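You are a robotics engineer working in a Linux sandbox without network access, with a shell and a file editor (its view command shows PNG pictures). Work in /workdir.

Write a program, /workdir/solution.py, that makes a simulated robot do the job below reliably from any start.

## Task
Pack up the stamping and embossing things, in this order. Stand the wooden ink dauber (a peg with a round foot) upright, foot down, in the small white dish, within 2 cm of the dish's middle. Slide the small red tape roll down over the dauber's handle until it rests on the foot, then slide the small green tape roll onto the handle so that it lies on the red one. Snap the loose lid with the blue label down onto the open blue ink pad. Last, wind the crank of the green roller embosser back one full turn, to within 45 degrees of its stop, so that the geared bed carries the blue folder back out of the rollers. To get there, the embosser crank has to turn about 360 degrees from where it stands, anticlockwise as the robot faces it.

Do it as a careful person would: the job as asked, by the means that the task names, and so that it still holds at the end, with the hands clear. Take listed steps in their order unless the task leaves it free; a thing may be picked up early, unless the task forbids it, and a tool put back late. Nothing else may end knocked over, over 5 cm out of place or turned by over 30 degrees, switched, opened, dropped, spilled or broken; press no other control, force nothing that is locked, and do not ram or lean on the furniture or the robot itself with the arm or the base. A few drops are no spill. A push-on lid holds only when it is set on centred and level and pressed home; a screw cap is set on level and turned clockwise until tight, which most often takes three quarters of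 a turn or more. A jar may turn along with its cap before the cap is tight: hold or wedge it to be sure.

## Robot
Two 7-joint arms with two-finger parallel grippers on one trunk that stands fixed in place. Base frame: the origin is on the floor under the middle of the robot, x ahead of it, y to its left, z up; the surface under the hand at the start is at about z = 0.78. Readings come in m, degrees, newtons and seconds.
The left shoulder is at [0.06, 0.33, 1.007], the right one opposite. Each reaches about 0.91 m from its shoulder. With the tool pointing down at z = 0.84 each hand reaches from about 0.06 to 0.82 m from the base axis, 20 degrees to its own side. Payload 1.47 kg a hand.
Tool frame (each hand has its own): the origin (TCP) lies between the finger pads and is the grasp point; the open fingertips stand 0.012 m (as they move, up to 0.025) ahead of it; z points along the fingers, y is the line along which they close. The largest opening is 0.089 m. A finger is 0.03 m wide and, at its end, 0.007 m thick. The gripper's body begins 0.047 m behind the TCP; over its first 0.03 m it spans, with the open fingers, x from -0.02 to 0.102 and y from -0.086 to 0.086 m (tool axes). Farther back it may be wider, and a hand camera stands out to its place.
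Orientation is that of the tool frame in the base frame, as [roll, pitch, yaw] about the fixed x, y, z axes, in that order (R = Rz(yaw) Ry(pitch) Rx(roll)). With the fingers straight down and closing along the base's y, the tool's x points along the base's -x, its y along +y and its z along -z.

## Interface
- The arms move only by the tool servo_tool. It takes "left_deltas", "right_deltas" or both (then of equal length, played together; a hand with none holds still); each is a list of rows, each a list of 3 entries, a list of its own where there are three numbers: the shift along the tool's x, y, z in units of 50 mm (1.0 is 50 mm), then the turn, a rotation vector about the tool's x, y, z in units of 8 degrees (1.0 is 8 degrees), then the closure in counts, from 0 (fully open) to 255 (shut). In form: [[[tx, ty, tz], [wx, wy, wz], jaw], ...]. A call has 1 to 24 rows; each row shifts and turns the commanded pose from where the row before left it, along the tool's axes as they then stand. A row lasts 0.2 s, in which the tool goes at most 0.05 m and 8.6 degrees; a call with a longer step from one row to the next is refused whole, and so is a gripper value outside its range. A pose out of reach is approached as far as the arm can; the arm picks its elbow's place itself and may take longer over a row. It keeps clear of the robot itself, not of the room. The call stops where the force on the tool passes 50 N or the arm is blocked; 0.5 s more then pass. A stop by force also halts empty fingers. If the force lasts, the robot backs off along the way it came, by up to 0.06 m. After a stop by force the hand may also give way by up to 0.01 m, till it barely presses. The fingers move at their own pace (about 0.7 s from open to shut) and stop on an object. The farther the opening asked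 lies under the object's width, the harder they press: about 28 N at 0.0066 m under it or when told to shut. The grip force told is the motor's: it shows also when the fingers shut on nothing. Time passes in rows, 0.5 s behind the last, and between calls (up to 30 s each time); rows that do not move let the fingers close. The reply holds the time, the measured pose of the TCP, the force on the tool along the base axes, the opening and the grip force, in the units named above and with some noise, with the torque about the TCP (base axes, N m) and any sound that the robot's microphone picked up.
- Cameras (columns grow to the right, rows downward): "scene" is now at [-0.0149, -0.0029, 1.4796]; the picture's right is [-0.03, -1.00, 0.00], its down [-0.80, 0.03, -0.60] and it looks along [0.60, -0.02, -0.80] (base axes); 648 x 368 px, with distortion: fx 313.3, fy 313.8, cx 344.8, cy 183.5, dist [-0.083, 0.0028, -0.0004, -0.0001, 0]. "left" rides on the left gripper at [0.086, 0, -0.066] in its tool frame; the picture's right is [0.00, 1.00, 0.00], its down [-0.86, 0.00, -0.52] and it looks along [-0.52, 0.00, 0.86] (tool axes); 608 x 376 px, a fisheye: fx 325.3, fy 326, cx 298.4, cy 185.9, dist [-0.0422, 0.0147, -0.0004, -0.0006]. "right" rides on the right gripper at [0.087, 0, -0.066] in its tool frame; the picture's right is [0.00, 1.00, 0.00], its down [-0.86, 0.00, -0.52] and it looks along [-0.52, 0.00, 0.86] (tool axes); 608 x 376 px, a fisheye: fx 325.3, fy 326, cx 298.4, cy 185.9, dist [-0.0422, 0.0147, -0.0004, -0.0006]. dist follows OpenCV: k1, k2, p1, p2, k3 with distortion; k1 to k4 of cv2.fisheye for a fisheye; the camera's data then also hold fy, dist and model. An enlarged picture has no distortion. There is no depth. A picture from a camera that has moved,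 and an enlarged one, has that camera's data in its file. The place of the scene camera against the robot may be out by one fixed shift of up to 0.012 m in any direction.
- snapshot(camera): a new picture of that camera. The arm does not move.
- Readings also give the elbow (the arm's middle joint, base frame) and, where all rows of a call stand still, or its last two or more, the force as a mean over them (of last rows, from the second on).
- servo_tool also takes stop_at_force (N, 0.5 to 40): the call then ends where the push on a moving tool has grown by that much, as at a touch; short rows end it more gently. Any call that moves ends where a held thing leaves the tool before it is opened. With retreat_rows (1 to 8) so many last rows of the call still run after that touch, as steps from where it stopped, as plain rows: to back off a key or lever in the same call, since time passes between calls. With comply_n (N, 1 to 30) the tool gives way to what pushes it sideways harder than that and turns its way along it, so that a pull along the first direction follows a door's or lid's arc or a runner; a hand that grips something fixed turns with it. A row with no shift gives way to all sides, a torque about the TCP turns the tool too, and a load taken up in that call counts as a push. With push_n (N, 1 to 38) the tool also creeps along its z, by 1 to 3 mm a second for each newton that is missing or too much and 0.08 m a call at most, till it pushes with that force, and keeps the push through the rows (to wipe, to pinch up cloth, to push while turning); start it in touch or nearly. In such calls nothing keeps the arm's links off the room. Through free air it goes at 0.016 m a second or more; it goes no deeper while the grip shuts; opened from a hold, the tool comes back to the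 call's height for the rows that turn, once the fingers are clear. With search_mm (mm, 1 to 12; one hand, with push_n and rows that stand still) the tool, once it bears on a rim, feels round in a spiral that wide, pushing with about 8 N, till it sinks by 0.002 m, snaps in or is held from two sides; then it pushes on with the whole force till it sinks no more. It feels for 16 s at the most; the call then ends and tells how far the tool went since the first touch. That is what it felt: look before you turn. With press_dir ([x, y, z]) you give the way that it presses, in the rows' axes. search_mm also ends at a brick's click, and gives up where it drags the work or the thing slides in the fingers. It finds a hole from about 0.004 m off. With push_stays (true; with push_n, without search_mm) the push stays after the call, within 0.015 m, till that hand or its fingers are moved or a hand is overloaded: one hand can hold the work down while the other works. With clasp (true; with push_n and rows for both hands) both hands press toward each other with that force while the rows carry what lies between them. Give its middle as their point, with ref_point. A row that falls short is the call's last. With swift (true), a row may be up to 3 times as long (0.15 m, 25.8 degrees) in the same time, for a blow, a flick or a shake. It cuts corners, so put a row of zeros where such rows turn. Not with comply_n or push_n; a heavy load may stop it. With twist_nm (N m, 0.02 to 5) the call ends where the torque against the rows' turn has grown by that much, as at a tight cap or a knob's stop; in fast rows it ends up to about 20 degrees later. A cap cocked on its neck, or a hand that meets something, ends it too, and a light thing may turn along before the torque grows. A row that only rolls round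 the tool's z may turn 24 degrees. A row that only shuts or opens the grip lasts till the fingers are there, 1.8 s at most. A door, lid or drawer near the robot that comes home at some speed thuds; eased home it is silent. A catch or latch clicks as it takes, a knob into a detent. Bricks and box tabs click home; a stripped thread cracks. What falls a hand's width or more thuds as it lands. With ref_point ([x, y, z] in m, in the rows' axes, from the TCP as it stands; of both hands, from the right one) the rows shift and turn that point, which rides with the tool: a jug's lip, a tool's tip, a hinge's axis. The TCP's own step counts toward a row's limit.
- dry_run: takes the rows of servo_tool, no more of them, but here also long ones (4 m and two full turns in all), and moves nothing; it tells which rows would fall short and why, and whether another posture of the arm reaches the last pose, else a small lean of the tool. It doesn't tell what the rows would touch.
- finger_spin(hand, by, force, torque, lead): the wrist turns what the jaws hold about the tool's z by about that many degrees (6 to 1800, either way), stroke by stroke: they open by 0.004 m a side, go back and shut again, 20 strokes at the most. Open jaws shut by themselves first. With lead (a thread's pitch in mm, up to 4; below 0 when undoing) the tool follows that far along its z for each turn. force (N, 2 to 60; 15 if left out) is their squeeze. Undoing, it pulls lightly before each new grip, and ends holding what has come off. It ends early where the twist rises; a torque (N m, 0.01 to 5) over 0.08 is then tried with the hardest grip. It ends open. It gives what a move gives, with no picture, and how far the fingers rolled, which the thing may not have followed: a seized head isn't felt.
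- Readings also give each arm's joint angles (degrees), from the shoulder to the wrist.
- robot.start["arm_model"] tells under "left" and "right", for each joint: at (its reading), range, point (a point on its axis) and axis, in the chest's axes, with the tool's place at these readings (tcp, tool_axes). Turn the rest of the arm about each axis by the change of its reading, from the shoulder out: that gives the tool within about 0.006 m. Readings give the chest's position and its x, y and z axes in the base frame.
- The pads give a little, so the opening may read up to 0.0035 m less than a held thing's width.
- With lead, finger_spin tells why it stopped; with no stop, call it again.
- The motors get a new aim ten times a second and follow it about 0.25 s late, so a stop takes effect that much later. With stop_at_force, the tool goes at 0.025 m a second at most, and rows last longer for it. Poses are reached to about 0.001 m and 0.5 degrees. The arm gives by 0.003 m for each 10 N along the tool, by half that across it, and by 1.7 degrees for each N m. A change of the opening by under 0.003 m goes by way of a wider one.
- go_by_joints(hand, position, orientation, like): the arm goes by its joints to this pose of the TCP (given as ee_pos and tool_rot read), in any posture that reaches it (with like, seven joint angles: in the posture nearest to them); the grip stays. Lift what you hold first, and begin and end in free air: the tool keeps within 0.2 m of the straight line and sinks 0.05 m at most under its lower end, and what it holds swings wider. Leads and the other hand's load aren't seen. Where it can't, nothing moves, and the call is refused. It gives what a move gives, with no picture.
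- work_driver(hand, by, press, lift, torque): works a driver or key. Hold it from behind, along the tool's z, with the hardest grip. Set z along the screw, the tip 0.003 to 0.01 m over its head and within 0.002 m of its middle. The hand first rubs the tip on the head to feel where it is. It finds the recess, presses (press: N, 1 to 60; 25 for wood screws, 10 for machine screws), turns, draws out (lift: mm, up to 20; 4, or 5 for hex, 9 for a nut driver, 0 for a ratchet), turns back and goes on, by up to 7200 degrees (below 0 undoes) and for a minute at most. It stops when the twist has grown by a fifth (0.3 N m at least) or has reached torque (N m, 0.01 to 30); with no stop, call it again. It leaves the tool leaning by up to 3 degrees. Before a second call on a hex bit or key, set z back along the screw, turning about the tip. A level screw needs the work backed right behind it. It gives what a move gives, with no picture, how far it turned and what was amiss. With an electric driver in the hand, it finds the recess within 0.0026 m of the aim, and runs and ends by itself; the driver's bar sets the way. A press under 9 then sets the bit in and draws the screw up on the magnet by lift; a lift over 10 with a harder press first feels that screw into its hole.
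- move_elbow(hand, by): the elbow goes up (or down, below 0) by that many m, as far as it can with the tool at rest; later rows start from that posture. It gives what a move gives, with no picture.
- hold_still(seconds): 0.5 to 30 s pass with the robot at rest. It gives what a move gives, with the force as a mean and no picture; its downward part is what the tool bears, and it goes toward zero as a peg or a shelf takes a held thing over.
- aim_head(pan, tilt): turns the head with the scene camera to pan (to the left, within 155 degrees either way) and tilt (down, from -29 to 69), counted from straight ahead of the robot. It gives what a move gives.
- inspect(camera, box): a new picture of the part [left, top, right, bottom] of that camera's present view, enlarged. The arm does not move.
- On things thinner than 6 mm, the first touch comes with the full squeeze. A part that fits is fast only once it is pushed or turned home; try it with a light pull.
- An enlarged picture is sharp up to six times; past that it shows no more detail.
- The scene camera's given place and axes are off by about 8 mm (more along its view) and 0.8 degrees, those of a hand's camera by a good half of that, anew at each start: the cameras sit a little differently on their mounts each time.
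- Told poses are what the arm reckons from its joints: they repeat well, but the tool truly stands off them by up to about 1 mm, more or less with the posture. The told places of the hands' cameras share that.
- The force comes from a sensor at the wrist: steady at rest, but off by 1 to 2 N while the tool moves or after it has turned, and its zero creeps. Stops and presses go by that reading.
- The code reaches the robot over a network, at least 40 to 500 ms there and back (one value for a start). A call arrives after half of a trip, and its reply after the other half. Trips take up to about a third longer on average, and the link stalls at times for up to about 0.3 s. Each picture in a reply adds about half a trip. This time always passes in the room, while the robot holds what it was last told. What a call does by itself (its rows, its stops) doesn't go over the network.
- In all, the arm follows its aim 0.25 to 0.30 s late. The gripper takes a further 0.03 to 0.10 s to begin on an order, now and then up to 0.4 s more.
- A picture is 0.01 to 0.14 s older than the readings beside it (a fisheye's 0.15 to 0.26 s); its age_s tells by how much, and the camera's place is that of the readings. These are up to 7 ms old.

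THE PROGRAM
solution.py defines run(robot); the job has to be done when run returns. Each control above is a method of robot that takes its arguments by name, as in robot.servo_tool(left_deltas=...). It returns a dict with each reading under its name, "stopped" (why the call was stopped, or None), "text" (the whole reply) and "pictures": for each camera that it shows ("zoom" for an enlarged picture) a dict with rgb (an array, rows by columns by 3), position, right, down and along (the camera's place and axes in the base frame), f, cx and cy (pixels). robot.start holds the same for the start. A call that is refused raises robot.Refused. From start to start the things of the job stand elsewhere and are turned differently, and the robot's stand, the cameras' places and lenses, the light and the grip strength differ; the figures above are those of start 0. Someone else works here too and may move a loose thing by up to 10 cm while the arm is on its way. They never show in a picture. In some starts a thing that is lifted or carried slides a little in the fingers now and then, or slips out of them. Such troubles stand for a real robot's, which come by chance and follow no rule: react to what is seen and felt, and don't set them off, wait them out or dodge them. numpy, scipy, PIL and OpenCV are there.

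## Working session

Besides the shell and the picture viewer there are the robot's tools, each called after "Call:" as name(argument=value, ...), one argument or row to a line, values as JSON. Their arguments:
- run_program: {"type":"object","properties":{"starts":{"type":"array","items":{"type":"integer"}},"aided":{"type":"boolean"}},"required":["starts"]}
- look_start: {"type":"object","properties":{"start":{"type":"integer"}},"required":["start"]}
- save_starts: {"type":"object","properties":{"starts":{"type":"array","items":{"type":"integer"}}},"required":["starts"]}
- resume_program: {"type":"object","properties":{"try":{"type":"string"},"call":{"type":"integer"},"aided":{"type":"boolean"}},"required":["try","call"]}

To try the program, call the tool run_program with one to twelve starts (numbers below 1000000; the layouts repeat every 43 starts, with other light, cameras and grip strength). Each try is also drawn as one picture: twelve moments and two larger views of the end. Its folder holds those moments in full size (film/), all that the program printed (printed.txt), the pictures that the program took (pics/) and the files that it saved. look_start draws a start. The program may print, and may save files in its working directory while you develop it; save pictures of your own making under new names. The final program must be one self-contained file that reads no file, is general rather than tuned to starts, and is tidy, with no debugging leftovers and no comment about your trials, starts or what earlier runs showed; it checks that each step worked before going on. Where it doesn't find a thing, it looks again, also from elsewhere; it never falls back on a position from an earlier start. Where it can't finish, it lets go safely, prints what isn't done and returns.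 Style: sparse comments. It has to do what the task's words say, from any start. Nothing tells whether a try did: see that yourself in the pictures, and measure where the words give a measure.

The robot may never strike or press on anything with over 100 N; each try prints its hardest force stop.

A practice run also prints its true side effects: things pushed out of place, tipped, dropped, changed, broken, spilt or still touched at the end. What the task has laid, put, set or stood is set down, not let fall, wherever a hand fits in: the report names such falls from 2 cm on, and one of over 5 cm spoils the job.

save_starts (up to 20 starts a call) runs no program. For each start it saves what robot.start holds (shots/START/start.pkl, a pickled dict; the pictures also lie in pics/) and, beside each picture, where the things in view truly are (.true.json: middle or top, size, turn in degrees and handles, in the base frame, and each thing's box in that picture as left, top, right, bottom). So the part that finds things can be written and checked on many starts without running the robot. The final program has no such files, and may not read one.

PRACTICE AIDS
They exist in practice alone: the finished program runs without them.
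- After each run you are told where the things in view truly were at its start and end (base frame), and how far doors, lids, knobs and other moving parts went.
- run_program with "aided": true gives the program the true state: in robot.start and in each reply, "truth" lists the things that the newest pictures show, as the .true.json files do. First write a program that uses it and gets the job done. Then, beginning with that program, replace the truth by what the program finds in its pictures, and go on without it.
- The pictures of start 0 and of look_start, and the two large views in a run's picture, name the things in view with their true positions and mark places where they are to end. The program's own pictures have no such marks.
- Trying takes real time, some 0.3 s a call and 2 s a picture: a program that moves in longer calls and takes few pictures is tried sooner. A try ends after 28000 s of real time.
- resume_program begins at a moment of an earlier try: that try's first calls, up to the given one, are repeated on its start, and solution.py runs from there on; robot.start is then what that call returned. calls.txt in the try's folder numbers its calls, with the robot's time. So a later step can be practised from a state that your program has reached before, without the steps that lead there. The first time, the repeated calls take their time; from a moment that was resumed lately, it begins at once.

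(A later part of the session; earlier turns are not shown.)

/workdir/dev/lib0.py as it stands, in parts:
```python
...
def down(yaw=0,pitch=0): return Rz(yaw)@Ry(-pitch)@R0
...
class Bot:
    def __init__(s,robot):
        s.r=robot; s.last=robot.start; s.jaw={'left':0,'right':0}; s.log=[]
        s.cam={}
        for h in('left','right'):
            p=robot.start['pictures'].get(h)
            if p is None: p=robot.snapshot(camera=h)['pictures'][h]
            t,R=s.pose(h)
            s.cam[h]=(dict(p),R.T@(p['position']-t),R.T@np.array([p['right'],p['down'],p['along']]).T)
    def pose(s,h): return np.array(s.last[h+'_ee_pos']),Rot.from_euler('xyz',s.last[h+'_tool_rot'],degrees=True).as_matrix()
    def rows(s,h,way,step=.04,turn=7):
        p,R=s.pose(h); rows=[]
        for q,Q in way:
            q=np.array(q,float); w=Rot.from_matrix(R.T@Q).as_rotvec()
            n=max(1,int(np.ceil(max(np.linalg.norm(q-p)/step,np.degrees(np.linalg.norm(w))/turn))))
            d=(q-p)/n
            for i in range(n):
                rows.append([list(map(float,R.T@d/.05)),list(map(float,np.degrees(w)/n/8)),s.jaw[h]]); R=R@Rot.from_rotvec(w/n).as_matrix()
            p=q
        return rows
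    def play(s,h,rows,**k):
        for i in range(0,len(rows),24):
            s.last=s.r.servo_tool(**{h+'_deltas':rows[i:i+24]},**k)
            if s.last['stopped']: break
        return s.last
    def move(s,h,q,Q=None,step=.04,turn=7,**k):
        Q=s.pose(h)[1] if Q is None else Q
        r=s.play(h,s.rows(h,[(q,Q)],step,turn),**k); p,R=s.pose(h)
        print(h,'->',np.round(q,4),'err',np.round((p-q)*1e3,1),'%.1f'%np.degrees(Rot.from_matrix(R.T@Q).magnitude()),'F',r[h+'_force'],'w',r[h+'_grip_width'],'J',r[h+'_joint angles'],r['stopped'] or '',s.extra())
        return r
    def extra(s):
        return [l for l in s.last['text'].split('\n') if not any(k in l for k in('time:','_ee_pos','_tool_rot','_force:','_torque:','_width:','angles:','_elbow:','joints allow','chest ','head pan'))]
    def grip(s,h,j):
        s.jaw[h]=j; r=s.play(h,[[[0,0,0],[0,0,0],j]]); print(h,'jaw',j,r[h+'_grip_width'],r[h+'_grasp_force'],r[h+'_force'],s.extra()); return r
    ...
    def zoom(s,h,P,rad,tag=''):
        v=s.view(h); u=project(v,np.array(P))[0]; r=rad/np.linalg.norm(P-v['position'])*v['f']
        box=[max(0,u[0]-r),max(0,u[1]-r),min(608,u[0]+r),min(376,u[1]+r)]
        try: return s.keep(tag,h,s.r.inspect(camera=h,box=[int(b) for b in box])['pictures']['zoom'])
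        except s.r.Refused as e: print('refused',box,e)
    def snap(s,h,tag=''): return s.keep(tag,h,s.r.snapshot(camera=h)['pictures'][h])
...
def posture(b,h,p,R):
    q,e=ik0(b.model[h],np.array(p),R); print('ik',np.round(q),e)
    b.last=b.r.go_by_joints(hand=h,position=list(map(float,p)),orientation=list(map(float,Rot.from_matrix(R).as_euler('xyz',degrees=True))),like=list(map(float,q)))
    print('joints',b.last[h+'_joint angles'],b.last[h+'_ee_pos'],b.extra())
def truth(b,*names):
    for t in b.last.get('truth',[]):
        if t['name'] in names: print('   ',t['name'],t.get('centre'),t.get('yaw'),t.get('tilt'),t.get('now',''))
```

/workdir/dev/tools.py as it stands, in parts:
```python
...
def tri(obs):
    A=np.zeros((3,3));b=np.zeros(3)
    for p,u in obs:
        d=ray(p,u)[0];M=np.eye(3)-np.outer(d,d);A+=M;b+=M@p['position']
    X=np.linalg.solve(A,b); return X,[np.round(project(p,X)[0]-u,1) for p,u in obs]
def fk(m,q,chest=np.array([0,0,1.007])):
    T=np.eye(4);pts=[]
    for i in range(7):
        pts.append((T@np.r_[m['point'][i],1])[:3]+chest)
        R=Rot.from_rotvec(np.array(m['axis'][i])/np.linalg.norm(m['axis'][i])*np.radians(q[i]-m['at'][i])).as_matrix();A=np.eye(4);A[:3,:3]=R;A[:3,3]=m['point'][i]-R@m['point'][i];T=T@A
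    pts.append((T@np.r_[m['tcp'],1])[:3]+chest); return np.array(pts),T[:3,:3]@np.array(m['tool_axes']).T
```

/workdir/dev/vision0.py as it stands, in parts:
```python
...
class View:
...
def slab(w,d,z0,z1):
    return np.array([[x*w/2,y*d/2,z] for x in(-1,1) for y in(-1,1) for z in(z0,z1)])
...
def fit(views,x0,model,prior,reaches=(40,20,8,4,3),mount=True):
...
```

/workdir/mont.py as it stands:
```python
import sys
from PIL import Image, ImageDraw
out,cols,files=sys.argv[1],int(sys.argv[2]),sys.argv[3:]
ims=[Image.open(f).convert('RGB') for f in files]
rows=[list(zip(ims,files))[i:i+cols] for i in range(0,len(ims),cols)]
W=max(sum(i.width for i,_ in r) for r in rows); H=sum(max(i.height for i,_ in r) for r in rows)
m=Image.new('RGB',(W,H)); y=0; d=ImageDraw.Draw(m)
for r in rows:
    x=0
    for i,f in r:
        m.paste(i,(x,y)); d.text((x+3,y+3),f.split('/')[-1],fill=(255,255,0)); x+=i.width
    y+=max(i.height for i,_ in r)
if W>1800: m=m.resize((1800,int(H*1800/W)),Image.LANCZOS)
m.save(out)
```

```bash
cd /workdir; sed -E 's/J \[[^]]*\]//; s/stopped in row [0-9]+ \([a-z]+ hand\): the force on the tool changed by as much as was asked; the commanded pose now lies on the row.s line, as far along as the tool got/FSTOP/g; s/.(left|right)_mean force: \[[^]]*\].,? ?//g' runs/007_start0/printed.txt | grep -v '^right -> \[ 0.44' | head -92 | cut -c1-200; cat > ex.py <<'E'
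import pickle,sys,os,glob
from PIL import Image
for f in glob.glob('/workdir/pics/e[0-9]*'): os.remove(f)
L=pickle.load(open(sys.argv[1]+'/log.pkl','rb'))
for i,e in enumerate(L): Image.fromarray(e['pic']['rgb']).save(f'/workdir/pics/e{i:02d}_{e["tag"].replace(" ","_")}.png')
E
python3 ex.py runs/007_start0; python3 mont.py pics/m.png 3 pics/e0[1-35-7]* pics/e11* pics/e12* pics/e1[3-6]*; ls pics
```

```text
left -> [0.25 0.3  1.08] err [-0.4 -0.5 -0.3] 0.1 F [-0.2, -0.8, -0.3] w 0.0888   []
right -> [ 0.25 -0.28  1.08] err [ 0.3 -0.7 -0.3] 0.1 F [0.4, 0.1, -0.1] w 0.0888   []
ik [  21.  -17.    0.  143.   -0.   55. -114.] 1.4760618844769003e-07
joints [21.6, -16.7, -0.6, 142.1, -0.3, 55.0, -113.7] [0.4007, -0.1997, 0.92] []
right jaw 0 0.0888 0.1 [-0.2, -0.4, 0.2] []
TIP 0 0.0888 0.01200000000000001
right jaw 60 0.068 0.0 [0.0, -0.2, -0.1] []
TIP 60 0.068 0.019000000000000017
right jaw 110 0.0508 0.0 [-0.1, 0.2, 0.5] []
TIP 110 0.0508 0.022599999999999953
right jaw 160 0.0328 0.1 [0.2, 0.1, 0.0] []
TIP 160 0.0328 0.024699999999999944
right jaw 200 0.0189 0.1 [0.0, -0.2, -0.3] []
TIP 200 0.0189 0.0252
right jaw 255 0.0 22.3 [-0.2, -0.1, 0.3] []
TIP 255 0.0 0.0242
right jaw 100 0.0543 0.1 [0.3, 0.1, 0.1] []
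right -> [ 0.5  -0.23  0.9 ] err [0.5 0.4 0.2] 0.2 F [0.5, -0.3, -0.2] w 0.0543   []
right -> [ 0.5   -0.23   0.846] err [-0.2  0.4  0. ] 0.5 F [0.3, 0.1, 0.0] w 0.0543   []
right jaw 255 0.0224 28.3 [0.2, -0.2, 0.5] []
    ink dauber [0.5, -0.23, 0.816] -90.0 1 
right -> [ 0.5  -0.23  0.89] err [ 0.  -0.4 -0.4] 0.5 F [0.3, 0.1, -0.4] w 0.0224   []
right -> [ 0.54 -0.08  0.89] err [ 0.   0.3 -0.7] 0.2 F [0.8, -0.1, 0.1] w 0.0224   []
    ink dauber [0.54, -0.08, 0.859] -90.0 1 
right -> [ 0.54  -0.08   0.856] err [-0.2 -0.5  0.4] 0.3 F [0.5, -0.2, -0.3] w 0.0224   []
right -> [ 0.54 -0.08  0.84] err [ 0.3 -0.5 10.1] 0.3 F [-0.4, 0.2, 0.2] w 0.0224  FSTOP ["FSTOP"]
    ink dauber [0.54, -0.081, 0.82] -90.0 1 
right jaw 130 0.0432 0.0 [-0.6, 0.2, -0.2] []
right -> [ 0.54 -0.08  0.91] err [-1.  -0.2  0.1] 0.4 F [-0.2, 0.2, -0.1] w 0.0432   []
    ink dauber [0.54, -0.081, 0.82] -90.0 0 
right jaw 40 0.0751 0.0 [0.0, 0.2, 0.3] []
right -> [ 0.37 -0.12  0.91] err [ 0.1  0.2 -0.5] 0.4 F [-0.3, 0.4, -0.2] w 0.0751   []
right -> [ 0.37  -0.12   0.807] err [-0.2  0.3  0.6] 0.1 F [0.0, 0.3, 0.0] w 0.0751   []
right jaw 255 0.048 27.1 [0.1, 0.4, 0.0] []
right -> [ 0.37 -0.12  0.9 ] err [-0.1 -0.6  1.1] 0.2 F [0.0, 0.0, -0.3] w 0.048   []
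right -> [ 0.54 -0.08  0.9 ] err [ 1.4 -0.6  0. ] 0.3 F [-0.1, 0.5, 0.2] w 0.048   []
    ink dauber [0.54, -0.081, 0.82] -90.0 0 
    washi tape roll [0.542, -0.081, 0.883] -90.0 0 
    washi tape roll [0.37, -0.28, 0.79] -90.0 0 
right -> [ 0.54  -0.08   0.885] err [-1.3  1.  -0.5] 0.3 F [0.0, 0.6, -0.1] w 0.048   []
right -> [ 0.54 -0.08  0.81] err [-0.2 -0.6 15.1] 0.2 F [0.1, 0.0, 0.9] w 0.048  FSTOP ["FSTOP"]
    ink dauber [0.54, -0.081, 0.82] -90.0 0 
    washi tape roll [0.541, -0.081, 0.809] -90.0 0 
    washi tape roll [0.37, -0.28, 0.79] -90.0 0 
right jaw 85 0.0588 0.0 [0.0, -0.1, 0.1] []
right -> [ 0.54 -0.08  0.91] err [-0.1 -0.9 -0.1] 0.2 F [-0.1, -0.1, -0.2] w 0.0588   []
    ink dauber [0.54, -0.081, 0.82] -90.0 0 
    washi tape roll [0.541, -0.081, 0.808] -90.0 1 
    washi tape roll [0.37, -0.28, 0.79] -90.0 0 
right jaw 40 0.0747 0.0 [0.1, -0.1, -0.1] []
right -> [ 0.37 -0.28  0.91] err [-0.6  1.1  1.2] 0.2 F [0.1, -0.5, 0.2] w 0.0747   []
right -> [ 0.37  -0.28   0.807] err [0.6 0.3 0.4] 0.2 F [0.5, -0.3, 0.2] w 0.0747   []
right jaw 255 0.048 28.4 [0.2, 0.0, -0.2] []
right -> [ 0.37 -0.28  0.9 ] err [ 0.  -0.4 -0.5] 0.1 F [-0.1, -0.3, 0.1] w 0.048   []
right -> [ 0.54 -0.08  0.9 ] err [-0.6 -0.2 -0.3] 0.1 F [0.0, -0.2, 0.0] w 0.048   []
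    ink dauber [0.54, -0.081, 0.82] -90.0 0 
    washi tape roll [0.541, -0.081, 0.808] -90.0 1 
    washi tape roll [0.539, -0.08, 0.882] -90.0 0 
right -> [ 0.54  -0.08   0.885] err [0.2 0.7 0.6] 0.1 F [0.1, 0.0, -0.2] w 0.048   []
right -> [ 0.54 -0.08  0.81] err [ 0.4  0.5 35.4] 0.1 F [-0.3, -0.1, 1.0] w 0.048  FSTOP ["FSTOP"]
    ink dauber [0.541, -0.081, 0.82] -90.0 0 
    washi tape roll [0.541, -0.081, 0.808] -90.0 0 
    washi tape roll [0.54, -0.079, 0.828] -90.0 0 
right jaw 85 0.0588 0.2 [0.0, 0.0, 0.0] []
right -> [ 0.54 -0.08  0.91] err [-0.3 -0.2 -0.3] 0.2 F [-0.1, -0.2, 0.1] w 0.0588   []
    ink dauber [0.541, -0.081, 0.82] -90.0 0 
    washi tape roll [0.541, -0.081, 0.808] -90.0 0 
    washi tape roll [0.54, -0.079, 0.828] -90.0 0 
right -> [ 0.3  -0.3   0.95] err [ 0.3 -1.1 -1.2] 0.3 F [0.0, 0.0, 0.0] w 0.0588   []
ik [ 25. -38.   0. 162.  -0.  57. -65.] 2.448793850219792e-08
joints [24.3, -38.6, 0.5, 161.7, 0.1, 56.9, -65.1] [0.2998, 0.2202, 0.8995] []
left -> [0.42 0.18 0.86] err [ 0.2 -0.5 -0.1] 0.2 F [0.3, -1.0, -0.6] w 0.0888   []
left jaw 30 0.078 0.0 [0.2, -0.6, -0.7] []
left -> [0.42 0.18 0.78] err [-0.1 -0.9 16.5] 0.2 F [0.4, 0.3, 1.6] w 0.078  FSTOP ["FSTOP"]
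left -> [0.42   0.18   0.8045] err [-0.4  0.2  0.1] 0.3 F [0.3, -0.2, 0.3] w 0.078   []
left jaw 255 0.056 28.2 [0.2, 0.0, 0.2] []
left -> [0.42 0.18 0.84] err [ 0.  -0.2 -0.4] 0.2 F [-0.2, 0.0, 0.2] w 0.056   []
left -> [0.42 0.05 0.84] err [-0.8 -0.8  0.5] 0.2 F [0.1, 0.3, 0.4] w 0.056   []
    ink pad [0.42, 0.05, 0.787] -90.0 0 
    ink pad lid [0.419, 0.049, 0.821] -90.0 0 
left -> [0.42  0.05  0.822] err [0.3 0.9 0.2] 0.2 F [0.5, 0.0, 0.3] w 0.056   []
left -> [0.42 0.05 0.8 ] err [ 1.   0.2 13.7] 0.3 F [0.2, -0.1, 0.4] w 0.056  FSTOP ["FSTOP"]
    ink pad [0.421, 0.05, 0.787] -90.0 0 
    ink pad lid [0.421, 0.05, 0.794] -90.0 0 
left -> [0.42 0.05 0.8 ] err [ 0.6  0.4 12.4] 0.3 F [-0.3, 0.3, 0.3] w 0.056  FSTOP ['heard: snap', "FSTOP"]
    ink pad [0.42, 0.05, 0.787] -90.0 0 
    ink pad lid [0.42, 0.05, 0.793] -90.0 0 
left -> [0.42 0.05 0.8 ] err [ 1.4  0.  12.7] 0.2 F [0.2, 0.0, 0.5] w 0.056  FSTOP ["FSTOP"]
    ink pad [0.421, 0.05, 0.787] -90.0 0 
    ink pad lid [0.421, 0.05, 0.793] -90.0 0 
left jaw 30 0.078 0.1 [0.0, 0.0, -0.3] []
left -> [0.42 0.05 0.85] err [-1.   0.  -0.6] 0.3 F [-0.3, 0.1, -0.1] w 0.078   []
e00_pre.png
e01_held.png
e02_over.png
e03_set.png
e04_up.png
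e05_ring_over.png
e06_ring_over_z.png
e07_ring_on.png
e08_ring_left.png
e09_ring_over.png
e10_ring_over_z.png
e11_ring_on.png
e12_ring_left.png
e13_lid.png
e14_lid_held.png
e15_lid_over.png
e16_lid_on.png
e17_lid_on.png
e18_lid_on.png
e19_lid_left.png
e20_done.png
m.png
m2.png
m3.png
```

View /workdir/pics/m.png

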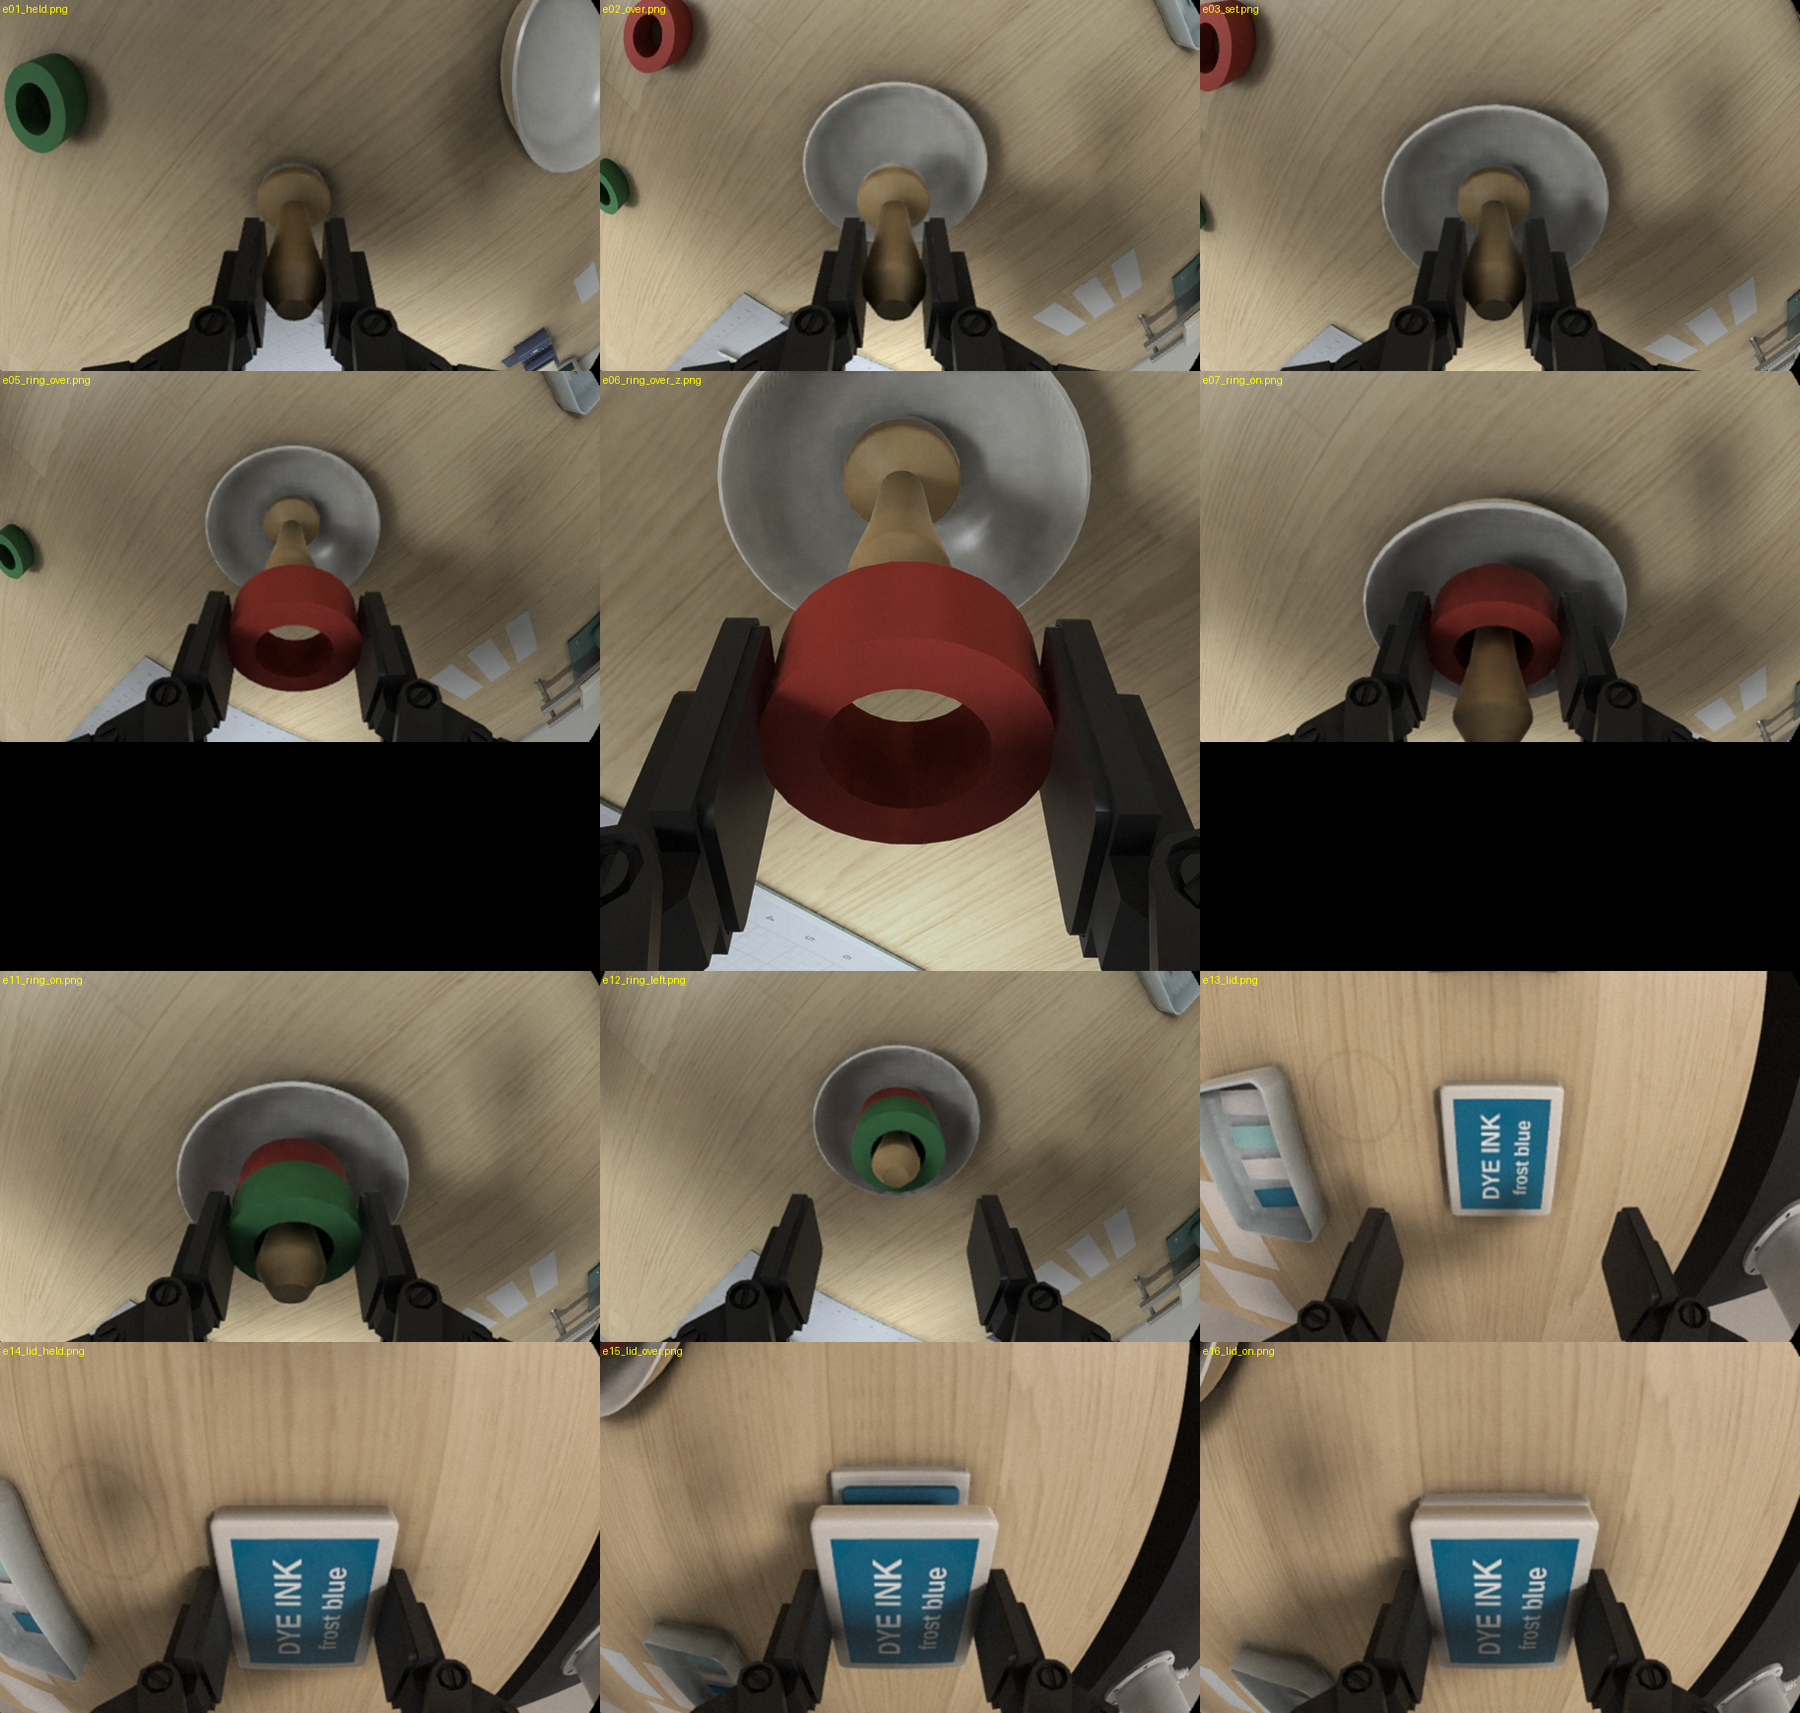

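```bash
cd /workdir; cat > dev/m3.py <<'E'
import sys; sys.path.insert(0,'/workdir/dev')
from tools import *
from vision0 import *
L=pickle.load(open('/workdir/runs/006_start0/log.pkl','rb'))
L5=pickle.load(open('/workdir/shots/0/start.pkl','rb'))
V=lambda tag,m=None:[View(e['pic'],m) for e in L if e['tag']==tag]
blue=lambda v:v.log[...,2]-v.log[...,0]
vs=V('lid')+V('pad')
def bx(x,vi):
    if vi<5: return [([slab(.044,.064,0,0)+x[6:9]],blue,1)]
    return [([slab(.046,.066,0,-.0055)+x[9:12]],blue,1)]
x0=np.array([0]*6+[.42,.18,.79,.42,.05,.794])
x,_=fit(vs,x0,bx,lambda x:(x-x0)/.01*.3,(80,60,40,20,10,6,4,3)); print(x*1e3); ml=x[:6]
import json
from PIL import Image
p=json.load(open('/workdir/runs/005_start0/pics/005_zoom.json')); p['rgb']=np.array(Image.open('/workdir/runs/005_start0/pics/005_zoom.png').convert('RGB'))
vs=[View(L[26]['pic'],ml),View(L[28]['pic'],ml),View(p,ml)]
def asp(v): return dict(position=v.at,right=v.axes[:,0],down=v.axes[:,1],along=v.axes[:,2],f=v.f[0],cx=v.c[0],cy=v.c[1])
a,b,c=map(asp,vs); k=608/600
def T(n,*o): print(n,*tri([(p,np.array(u)*(k if p is not c else 1)) for p,u in o]))
T('armtop',(a,(316,397)),(b,(327,403)),(c,(301,421)))
T('hub',(a,(316,371)),(b,(328,378)),(c,(302,405)))
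T('screwL',(a,(504,78)),(b,(545,58)),(c,(428,242)))
T('plateL',(a,(561,56)),(b,(578,24)),(c,(459,215)))
T('plateR',(a,(71,56)),(b,(147,80)),(c,(154,215)))
T('label',(a,(396,139)),(b,(431,135)),(c,(356,276)))
T('label2',(a,(396,196)),(b,(431,197)),(c,(358,312)))
T('tip',(a,(318,112)),(b,(196,122)),(c,(304,180)))
T('handle root',(a,(317,150)),(b,(345,135)),(c,(304,258)))
pickle.dump([v.pic for v in vs]+[ml],open('/workdir/dev/crank0.pkl','wb'))
E
python3 dev/m3.py
```

```text
median res [0.78, 0.87, 0.22, 1.51, 0.52, 2.08, 0.59, 1.21, 0.22]
[ -5.9823   0.8868   1.2308 -11.8321  10.0435   4.1125 421.1035 179.7988 792.0827 422.1438  49.5449 795.0903]
armtop [0.8989 0.1329 0.8878] [array([3.4, 2.9]), array([7.1, 2.9]), array([-6.3, -4.9])]
hub [0.8994 0.1331 0.8806] [array([3.9, 3.8]), array([7.4, 2.3]), array([-6.7, -5.1])]
screwL [0.9192 0.1947 0.79  ] [array([3.4, 5.2]), array([9.8, 1.8]), array([-7.4, -5.5])]
plateL [0.9047 0.2097 0.7853] [array([3.7, 3.5]), array([10.6,  3.7]), array([-7.5, -5.3])]
plateR [0.9028 0.0598 0.7859] [array([8.6, 3.7]), array([2.9, 1.5]), array([-6.3, -4.3])]
label [0.9161 0.159  0.81  ] [array([3. , 4.4]), array([7.6, 1.8]), array([-6. , -5.1])]
label2 [0.9158 0.159  0.8284] [array([3.9, 5. ]), array([8.1, 1.3]), array([-7. , -5.3])]
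tip [0.8357 0.1333 0.8146] [array([9.7, 5.2]), array([8., 3.]), array([-8.4, -5.7])]
handle root [0.903  0.1347 0.8116] [array([ 7. , -7.5]), array([0.7, 7.8]), array([-4.4, -0. ])]
```

```bash
cd /workdir; cat > dev/k1.py <<'E'
import sys; sys.path.insert(0,'/workdir/dev')
from tools import *
from scipy.optimize import least_squares
st=pickle.load(open('/workdir/shots/0/start.pkl','rb'));m=st['arm_model']['left']
lo,hi=np.array(m['range']).T
def ik(p,R,q0,w=.01):
    def res(q):
        a,A=fk(m,q); return np.r_[(a[-1]-p)*1e3,Rot.from_matrix(R.T@A).as_rotvec()*300,(q-q0)*w]
    r=least_squares(res,np.clip(q0,lo+5,hi-5),bounds=(lo+4,hi-4)); return r.x,np.linalg.norm(r.fun[:6])
np.set_printoptions(precision=2)
for px,py in[(.845,.13),(.895,.08),(.895,.28),(.795,.13)]:
  for q0 in([20,40,0,70,170,0,170],[20,40,0,70,0,-30,0],[20,40,-40,70,-90,20,-60],[0,40,40,70,90,20,90]):
    q=np.array(q0,float); R=down(180,-70); print('---',px,py,q0)
    for a in range(0,361,15):
        p=np.array([px,py-.066*np.sin(np.radians(a)),.876-.066*np.cos(np.radians(a))])
        q,e=ik(p,R,q)
        if a%90==0: P=fk(m,q)[0]; print(a,np.round(q),'%.1f'%e,'elbow',P[3],'wrist',P[4])
E
python3 dev/k1.py
```

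```text
--- 0.845 0.13 [20, 40, 0, 70, 170, 0, 170]
0 [ -2.  66.  22.  63. 171.  17. 171.] 89.1 elbow [0.35 0.32 1.08] wrist [0.66 0.23 0.95]
90 [ 15.  91.  21.   1. 171. -17. 171.] 101.9 elbow [0.34 0.24 0.96] wrist [0.68 0.17 1.02]
180 [ 11.  83.  19.   1. 171. -27. 171.] 87.4 elbow [0.35 0.26 0.99] wrist [0.68 0.22 1.1 ]
270 [  7.  89.  19.   1. 171. -23. 171.] 71.6 elbow [0.35 0.28 0.96] wrist [0.69 0.26 1.04]
360 [ 11.  96.  21.   1. 171. -14. 171.] 81.4 elbow [0.34 0.26 0.93] wrist [0.68 0.21 0.96]
--- 0.845 0.13 [20, 40, 0, 70, 0, -30, 0]
0 [ 32.  74. -17.  69.  39. -30.  -9.] 0.0 elbow [0.32 0.19 1.04] wrist [0.59 0.12 0.82]
90 [ 50.  78. -44.  64.  65. -12. -10.] 0.0 elbow [0.28 0.13 1.03] wrist [0.59 0.05 0.89]
180 [ 37.  57. -21.  78.  46. -22. -18.] 0.0 elbow [0.29 0.18 1.13] wrist [0.59 0.11 0.96]
270 [ 20.  59.  -7.  84.  26. -33. -11.] 0.0 elbow [0.32 0.24 1.11] wrist [0.59 0.18 0.89]
360 [ 30.  74. -13.  68.  41. -31. -15.] 0.0 elbow [0.32 0.19 1.04] wrist [0.59 0.11 0.83]
--- 0.845 0.13 [20, 40, -40, 70, -90, 20, -60]
0 [ 35.  75. -22.  70.  37. -29.  -3.] 0.0 elbow [0.31 0.18 1.04] wrist [0.59 0.13 0.82]
90 [ 50.  77. -44.  66.  58. -13.  -3.] 0.0 elbow [0.28 0.13 1.04] wrist [0.59 0.06 0.89]
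180 [ 38.  57. -25.  80.  41. -21. -11.] 0.0 elbow [0.29 0.18 1.13] wrist [0.59 0.12 0.96]
270 [ 23.  59. -11.  84.  24. -32.  -5.] 0.0 elbow [0.32 0.23 1.11] wrist [0.59 0.19 0.89]
360 [ 32.  74. -18.  69.  39. -30.  -9.] 0.0 elbow [0.32 0.18 1.04] wrist [0.59 0.12 0.82]
--- 0.845 0.13 [0, 40, 40, 70, 90, 20, 90]
0 [-27. 114.  94.  76. 171.  50.  82.] 38.0 elbow [0.32 0.41 0.89] wrist [0.6  0.2  0.85]
90 [-12. 114. 108.  69. 171.  58.  73.] 43.5 elbow [0.34 0.34 0.9 ] wrist [0.61 0.11 0.9 ]
180 [-21. 114. 110.  79. 171.  60.  68.] 66.1 elbow [0.33 0.38 0.9 ] wrist [0.6  0.16 0.95]
270 [-37. 114.  96.  85. 171.  50.  76.] 59.7 elbow [0.31 0.45 0.89] wrist [0.6  0.25 0.88]
360 [-27. 114.  94.  76. 171.  50.  82.] 38.0 elbow [0.32 0.41 0.89] wrist [0.6  0.2  0.85]
--- 0.895 0.08 [20, 40, 0, 70, 170, 0, 170]
0 [ 14.  97.  22.   1. 171.  -7. 171.] 88.7 elbow [0.33 0.24 0.92] wrist [0.68 0.19 0.94]
90 [ 17.  91.  22.   3. 171. -10. 171.] 116.1 elbow [0.33 0.23 0.95] wrist [0.67 0.15 1.  ]
180 [ 13.  86.  20.   1. 171. -19. 171.] 97.3 elbow [0.34 0.25 0.98] wrist [0.68 0.19 1.07]
270 [  9.  91.  20.   1. 171. -16. 171.] 70.3 elbow [0.35 0.26 0.95] wrist [0.69 0.23 1.02]
360 [ 14.  97.  22.   1. 171.  -7. 171.] 88.7 elbow [0.33 0.24 0.92] wrist [0.68 0.19 0.94]
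--- 0.895 0.08 [20, 40, 0, 70, 0, -30, 0]
0 [ 38.  94. -61.  45.  22.  -5.  48.] 0.0 elbow [0.32 0.19 0.96] wrist [0.65 0.14 0.85]
90 [ 37.  92. -66.  32.  20.   9.  52.] 0.0 elbow [0.32 0.19 0.97] wrist [0.65 0.07 0.92]
180 [ 41.  74. -48.  58.  19.  -4.  32.] 0.0 elbow [0.3  0.17 1.06] wrist [0.64 0.12 0.97]
270 [ 35.  75. -40.  64.  16. -16.  28.] 0.0 elbow [0.32 0.19 1.04] wrist [0.64 0.18 0.9 ]
360 [ 38.  95. -62.  44.  28.  -4.  43.] 0.0 elbow [0.32 0.19 0.96] wrist [0.64 0.13 0.84]
--- 0.895 0.08 [20, 40, -40, 70, -90, 20, -60]
0 [ 38.  93. -61.  46.  11.  -6.  58.] 0.0 elbow [0.32 0.19 0.97] wrist [0.65 0.14 0.86]
90 [ 37.  90. -61.  33.  10.   8.  57.] 0.0 elbow [0.32 0.19 0.98] wrist [0.65 0.08 0.92]
180 [ 40.  72. -48.  59.   7.  -4.  42.] 0.0 elbow [0.31 0.17 1.06] wrist [0.64 0.13 0.97]
270 [ 35.  76. -44.  64.   6. -16.  41.] 0.0 elbow [0.32 0.19 1.04] wrist [0.64 0.2  0.91]
360 [ 38.  94. -61.  45.  18.  -5.  52.] 0.0 elbow [0.32 0.19 0.96] wrist [0.65 0.14 0.85]
--- 0.895 0.08 [0, 40, 40, 70, 90, 20, 90]
0 [ 18. 102. 131.   1. 167.  20.  67.] 1.6 elbow [0.33 0.2  0.98] wrist [0.65 0.15 0.87]
90 [ 20. 100. 133.  13. 171.  34.  61.] 0.0 elbow [0.32 0.2  0.99] wrist [0.65 0.08 0.93]
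180 [ 19.  91. 171.   1. 147.  28.  45.] 19.3 elbow [0.34 0.23 1.05] wrist [0.66 0.13 0.98]
270 [ 13.  98. 171.   1. 147.  18.  45.] 30.1 elbow [0.35 0.26 1.02] wrist [0.67 0.19 0.9 ]
360 [ 17. 101. 171.   1. 130.  19.  63.] 1.5 elbow [0.34 0.23 1.  ] wrist [0.65 0.15 0.86]
--- 0.895 0.28 [20, 40, 0, 70, 170, 0, 170]
0 [  2.  96.  18.   1. 171. -13. 171.] 23.8 elbow [0.35 0.3  0.93] wrist [0.7  0.32 0.96]
90 [  5.  90.  19.   1. 171. -18. 171.] 48.3 elbow [0.35 0.29 0.96] wrist [0.69 0.28 1.02]
180 [  1.  84.  18.   1. 171. -25. 171.] 30.2 elbow [0.36 0.31 0.99] wrist [0.69 0.32 1.09]
270 [ -2.  89.  18.   1. 171. -20. 171.] 7.9 elbow [0.35 0.33 0.96] wrist [0.7  0.36 1.03]
360 [  2.  96.  18.   1. 171. -13. 171.] 23.8 elbow [0.35 0.3  0.93] wrist [0.7  0.32 0.96]
--- 0.895 0.28 [20, 40, 0, 70, 0, -30, 0]
0 [  9.  75.  -7.  64.   9. -29.   1.] 0.0 elbow [0.35 0.29 1.03] wrist [0.64 0.28 0.82]
90 [ 20.  68. -15.  67.  22. -23.  -3.] 0.0 elbow [0.34 0.24 1.07] wrist [0.64 0.21 0.89]
180 [  9.  56.  -5.  76.  11. -22.  -4.] 0.0 elbow [0.33 0.29 1.13] wrist [0.64 0.28 0.96]
270 [ -4.  64.   4.  73.  -2. -27.  -2.] 0.0 elbow [0.35 0.34 1.09] wrist [0.64 0.34 0.89]
360 [  7.  75.  -2.  64.  11. -29.  -5.] 0.0 elbow [0.35 0.3  1.03] wrist [0.64 0.27 0.82]
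--- 0.895 0.28 [20, 40, -40, 70, -90, 20, -60]
0 [  9.  75.  -7.  64.   9. -29.   1.] 0.0 elbow [0.35 0.29 1.03] wrist [0.64 0.28 0.82]
90 [ 20.  68. -15.  67.  22. -23.  -2.] 0.0 elbow [0.34 0.24 1.07] wrist [0.64 0.21 0.89]
180 [  9.  56.  -6.  76.  10. -22.  -3.] 0.0 elbow [0.33 0.29 1.13] wrist [0.64 0.28 0.96]
270 [ -3.  64.   3.  73.  -2. -27.  -2.] 0.0 elbow [0.35 0.34 1.09] wrist [0.64 0.34 0.89]
360 [  7.  75.  -2.  64.  11. -29.  -5.] 0.0 elbow [0.35 0.3  1.03] wrist [0.64 0.27 0.82]
--- 0.895 0.28 [0, 40, 40, 70, 90, 20, 90]
0 [  2.  96.  18.   1. 171. -13. 171.] 23.8 elbow [0.35 0.3  0.93] wrist [0.7  0.32 0.96]
90 [  5.  90.  19.   1. 171. -18. 171.] 48.3 elbow [0.35 0.29 0.96] wrist [0.69 0.28 1.02]
180 [  1.  84.  18.   1. 171. -25. 171.] 30.2 elbow [0.36 0.31 0.99] wrist [0.69 0.32 1.09]
270 [ -2.  89.  18.   1. 171. -20. 171.] 7.9 elbow [0.35 0.33 0.96] wrist [0.7  0.36 1.03]
360 [  2.  96.  18.   1. 171. -13. 171.] 23.8 elbow [0.35 0.3  0.93] wrist [0.7  0.32 0.96]
--- 0.795 0.13 [20, 40, 0, 70, 170, 0, 170]
0 [ -7.  55.  24.  85. 171.  29. 171.] 95.4 elbow [0.33 0.34 1.13] wrist [0.61 0.24 0.94]
90 [ -3.  52.  25.  78. 171.  20. 171.] 122.1 elbow [0.32 0.32 1.15] wrist [0.62 0.2  1.01]
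180 [-10.  42.  27.  83. 171.  14. 171.] 105.1 elbow [0.29 0.35 1.19] wrist [0.61 0.25 1.08]
270 [-14.  45.  26.  90. 171.  23. 171.] 77.8 elbow [0.3  0.37 1.18] wrist [0.6  0.29 1.02]
360 [ -7.  55.  24.  85. 171.  29. 171.] 95.4 elbow [0.33 0.34 1.13] wrist [0.61 0.24 0.94]
--- 0.795 0.13 [20, 40, 0, 70, 0, -30, 0]
0 [ 30.  65.  -8.  86.  35. -41. -11.] 0.0 elbow [0.31 0.19 1.08] wrist [0.54 0.12 0.82]
90 [ 42.  62. -15.  78.  57. -32. -26.] 0.0 elbow [0.28 0.15 1.1 ] wrist [0.54 0.03 0.9 ]
180 [ 33.  47. -10.  93.  44. -32. -22.] 0.0 elbow [0.27 0.2  1.17] wrist [0.54 0.1  0.96]
270 [ 19.  52.  -2.  99.  25. -41. -11.] 0.0 elbow [0.31 0.25 1.15] wrist [0.54 0.18 0.89]
360 [ 27.  65.  -4.  85.  35. -42. -15.] 0.0 elbow [0.32 0.2  1.08] wrist [0.54 0.11 0.83]
--- 0.795 0.13 [20, 40, -40, 70, -90, 20, -60]
0 [ 32.  65. -11.  86.  34. -40.  -8.] 0.0 elbow [0.31 0.19 1.08] wrist [0.54 0.12 0.82]
90 [ 44.  63. -20.  79.  56. -30. -21.] 0.0 elbow [0.27 0.14 1.1 ] wrist [0.54 0.04 0.89]
180 [ 35.  47. -14.  94.  42. -31. -18.] 0.0 elbow [0.27 0.2  1.17] wrist [0.54 0.11 0.96]
270 [ 21.  52.  -6.  99.  24. -41.  -8.] 0.0 elbow [0.31 0.24 1.15] wrist [0.54 0.19 0.89]
360 [ 30.  65.  -7.  86.  35. -41. -11.] 0.0 elbow [0.31 0.19 1.08] wrist [0.54 0.11 0.82]
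--- 0.795 0.13 [0, 40, 40, 70, 90, 20, 90]
0 [-37. 114.  87.  94. 171.  59.  83.] 36.3 elbow [0.3  0.45 0.89] wrist [0.55 0.2  0.85]
90 [-25. 114.  97.  90. 171.  67.  77.] 48.3 elbow [0.33 0.4  0.89] wrist [0.55 0.12 0.9 ]
180 [-34. 114.  99.  99. 171.  68.  72.] 69.9 elbow [0.31 0.44 0.9 ] wrist [0.54 0.17 0.94]
270 [-47. 114.  90. 101. 171.  57.  78.] 58.3 elbow [0.28 0.49 0.89] wrist [0.54 0.26 0.88]
360 [-37. 114.  87.  94. 171.  59.  83.] 36.3 elbow [0.3  0.45 0.89] wrist [0.55 0.2  0.85]
```

```bash
cd /workdir; python3 - <<'E'
s=open('dev/lib0.py').read()
s=s.replace("        s.cam={}\n","        s.cam={}; s.cmd={h:s.pose(h) for h in('left','right')}\n")
s=s.replace("p,R=s.pose(h); rows=[]","p,R=s.cmd[h]; rows=[]")
s=s.replace("            p=q\n        return rows","            p=q\n        s.cmd[h]=(q,Q)\n        return rows")
s=s.replace("            if s.last['stopped']: break","            if s.last['stopped']: s.cmd[h]=s.pose(h); break")
s=s.replace("Q=s.pose(h)[1] if Q is None","Q=s.cmd[h][1] if Q is None")
s=s.replace("    print('joints',","    b.cmd[h]=(np.array(p),R)\n    print('joints',")
s=s.replace("r['stopped'] or '',s.extra())","'STOP' if r['stopped'] else '',[x[:90] for x in s.extra()])").replace("'head pan'))]","'head pan','mean force'))]")
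open('dev/lib0.py','w').write(s)
E
cat > dev/e4.py <<'E'
def run(robot):
    b=Bot(robot); b.model=robot.start['arm_model']
    b.move('left',[.25,.30,1.08]); b.move('right',[.25,-.28,1.08])
    h='left'
    posture(b,h,[.33,.25,.90],down(90))
    b.move(h,[.36,.25,.88],down(180))
    b.move(h,[.55,.2,.88],down(180,-40))
    piv=np.array([.89,.13,.85])
    for q,yaw,pitch in[([.70,.13,.93],180,-85),([.72,.24,.90],155,-70),([.72,.03,.90],195,-70),([.76,.13,.90],180,-65)]:
        b.move(h,q,down(yaw,pitch)); b.zoom(h,piv,.08,'crank'); b.play(h,[[[0,0,0],[0,0,0],0]]*2); print((b.pose(h)[0]-q)*1e3); b.zoom(h,piv,.08,'crank')
    b.snap(h,'view')
    def at(a,back=0):
        R=down(180,-(62-10*np.cos(np.radians(a))))
        c=np.array([.847-back,.13-.066*np.sin(np.radians(a)),.876-.066*np.cos(np.radians(a))])
        return c-.010*R[:,2],R
    b.grip(h,120)
    b.move(h,*at(0,.05)); b.snap(h,'before'); b.move(h,*at(0),step=.01,stop_at_force=8); b.snap(h,'at')
    b.grip(h,255); w=b.last[h+'_grip_width']; b.snap(h,'grip')
    b.grip(h,int((.0888-w)/.000349+4))
    for a in range(0,360,30):
        r=b.play(h,b.rows(h,[at(min(x,350)) for x in range(a+5,a+31,5)]),stop_at_force=25)
        print(a+30,r[h+'_force'],r[h+'_wrist_torque'],r[h+'_grip_width'],r[h+'_grasp_force'],r[h+'_joint angles'],r[h+'_elbow'],b.extra()); b.snap(h,'turn'); truth(b,'embosser crank')
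        if r['stopped']: break
    b.grip(h,120); p,R=b.cmd[h]; b.move(h,p+[-.06,0,.02]); b.snap(h,'end'); truth(b,'embosser crank')
E
cat dev/lib0.py dev/e4.py > solution.py
```

```text
(no output)
```

Call:
run_program(
  starts=[0],
  aided=true,
)

```text
start 0: the program ran to its end; ended at 63 s after 55 calls; force stops 0; side effects: none; picture: runs/008_start0/film.png
truly, at the start (base frame, m): ink dauber middle [0.5, -0.23, 0.816], turned -90.0 degrees; bead dish top [0.54, -0.08, 0.784], turned -90.0 degrees; washi tape roll middle [0.37, -0.12, 0.79], turned -90.0 degrees; washi tape roll middle [0.37, -0.28, 0.79], turned -90.0 degrees; ink pad middle [0.42, 0.05, 0.787], turned -90.0 degrees; embosser crank middle [0.883, 0.13, 0.835], turned to 360.2 degrees (shut 0.0, open 1080.0); filming light switch middle [0.5, 0.081, 1.257], slid to -0.0 (shut 0.0, open 0.01); ink pad lid middle [0.42, 0.18, 0.785], turned -90.0 degrees; sorting dish middle [0.54, -0.08, 0.794], turned -90.0 degrees; scrap tray middle [0.575, 0.18, 0.792], turned -90.0 degrees; card offcut middle [0.575, 0.144, 0.784], turned -95.0 degrees; card offcut middle [0.575, 0.168, 0.784], turned -91.0 degrees; card offcut middle [0.575, 0.192, 0.784], turned -87.0 degrees; card offcut middle [0.575, 0.216, 0.784], turned -83.0 degrees
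truly, at the end (base frame, m): ink dauber middle [0.5, -0.23, 0.816], turned -90.0 degrees; bead dish top [0.54, -0.08, 0.784], turned -90.0 degrees; washi tape roll middle [0.37, -0.12, 0.79], turned -90.0 degrees; washi tape roll middle [0.37, -0.28, 0.79], turned -90.0 degrees; ink pad middle [0.42, 0.05, 0.787], turned -90.0 degrees; embosser crank middle [0.883, 0.164, 0.853], turned to 55.5 degrees (shut 0.0, open 1080.0); card panel middle [0.76, 0.26, 0.78], turned -86.0 degrees; card panel middle [0.66, 0.26, 0.78], turned -93.0 degrees; card strip middle [0.815, 0.0, 0.78], turned -94.0 degrees; scrap tray middle [0.575, 0.18, 0.792], turned -90.0 degrees; card offcut middle [0.575, 0.192, 0.784], turned -87.0 degrees; card offcut middle [0.575, 0.168, 0.784], turned -91.0 degrees; card offcut middle [0.575, 0.216, 0.784], turned -83.0 degrees; embossing folder middle [0.997, 0.218, 0.846], turned to -0.0 degrees (shut 0.0, open 115.0); card offcut middle [0.575, 0.144, 0.784], turned -95.0 degrees; card insert middle [0.72, 0.385, 0.78], turned -90.0 degrees
truly, parts that move: embosser crank turns from 0 (shut) to 1080 (open) degrees: 360.2 at the start, 54.8 to 360.2 on the way, 55.5 at the end; filming light switch slides from 0 (shut) to 10 (open) mm: -0 at the start, -0 to -0 on the way, -0 at the end; embossing folder turns from 0 (shut) to 115 (open) degrees: -0 at the start, -0 to -0 on the way, -0 at the end; embosser bed slides from 0 (shut) to 194 (open) mm: 64.7 at the start, 9.9 to 64.7 on the way, 10 at the end; punch lever turns from 0 (shut) to 16 (open) degrees: -0 at the start, -0 to -0 on the way, -0 at the end
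6, -58.6, 0.5, 79.4]  []
left jaw 255 0.0216 27.1 [0.3, 0.3, -0.3] []
left jaw 196 0.0216 4.1 [0.3, -0.1, -0.2] []
30 [0.7, 2.0, -1.3] [-0.05, 0.06, 0.0] 0.0216 4.1 [-151.7, -60.9, 157.6, 70.1, -52.3, 1.3, 77.8] [0.3159, 0.2148, 1.1069] []
    embosser crank [0.883, 0.109, 0.84] None None 330.2
60 [-0.2, 1.9, -1.0] [0.01, 0.05, 0.07] 0.0216 4.3 [-145.5, -61.2, 150.3, 69.5, -52.0, 1.0, 83.8] [0.3041, 0.1931, 1.108] []
    embosser crank [0.883, 0.094, 0.855] None None 300.4
90 [-1.1, 2.7, -1.6] [-0.03, 0.0, -0.01] 0.022 4.6 [-137.6, -62.3, 137.2, 71.1, -52.1, -3.6, 93.1] [0.2892, 0.1688, 1.1091] []
    embosser crank [0.883, 0.088, 0.875] None None 271.9
120 [1.0, -2.5, -0.6] [-0.01, 0.08, -0.02] 0.0216 4.2 [-130.7, -65.1, 122.8, 74.1, -50.0, -10.6, 100.8] [0.2749, 0.148, 1.104] []
    embosser crank [0.883, 0.092, 0.894] None None 244.4
150 [-3.0, -3.8, 2.2] [-0.07, -0.04, -0.08] 0.022 4.9 [-125.8, -70.4, 109.1, 78.5, -43.5, -18.8, 104.8] [0.2651, 0.1301, 1.0891] []
    embosser crank [0.883, 0.106, 0.91] None None 214.8
180 [-0.8, -1.8, 2.3] [-0.06, 0.0, -0.04] 0.022 4.5 [-125.5, -75.3, 100.4, 81.4, -41.7, -26.0, 109.9] [0.268, 0.1271, 1.0721] []
    embosser crank [0.883, 0.129, 0.917] None None 180.9
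210 [-0.4, -2.1, 0.1] [-0.03, -0.04, 0.01] 0.0216 3.4 [-127.9, -76.3, 99.8, 83.3, -40.0, -30.6, 108.4] [0.277, 0.135, 1.068] []
    embosser crank [0.883, 0.15, 0.912] None None 150.9
240 [-0.3, -0.5, 0.7] [-0.08, 0.0, -0.09] 0.0216 4.2 [-131.7, -75.3, 102.8, 82.2, -43.4, -32.3, 108.0] [0.2889, 0.1501, 1.0697] []
    embosser crank [0.883, 0.165, 0.897] None None 120.7
270 [0.6, 0.3, 0.6] [-0.03, -0.02, 0.01] 0.0216 4.0 [-136.3, -73.5, 108.1, 77.3, -53.9, -30.5, 113.0] [0.3011, 0.1689, 1.075] []
    embosser crank [0.883, 0.171, 0.878] None None 92.2
300 [1.2, 2.5, -2.0] [-0.01, -0.04, 0.04] 0.0216 4.1 [-144.3, -68.1, 123.4, 67.7, -77.4, -21.9, 123.8] [0.315, 0.2001, 1.0899] []
    embosser crank [0.883, 0.167, 0.857] None None 62.7
330 [1.0, -0.2, -2.0] [0.03, 0.04, -0.01] 0.0216 4.2 [-145.3, -70.8, 121.6, 60.3, -89.5, -23.3, 139.5] [0.3202, 0.2038, 1.0769] ['stopped in row 3 (left hand): the held thing left the tool; the commanded pose is now the measured one']
    embosser crank [0.883, 0.164, 0.852] None None 54.8
left jaw 120 0.0468 0.0 [-0.3, -0.1, -0.1] []
left -> [0.7785 0.1842 0.86  ] err [-0.1  0.7  1.8] 0.1 F [-0.3, -0.3, 0.0] w 0.0468 J [-127.2, -68.2, 108.4, 91.9, -58.4, -32.8, 111.7]  []
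    embosser crank [0.883, 0.164, 0.853] None None 55.5
```

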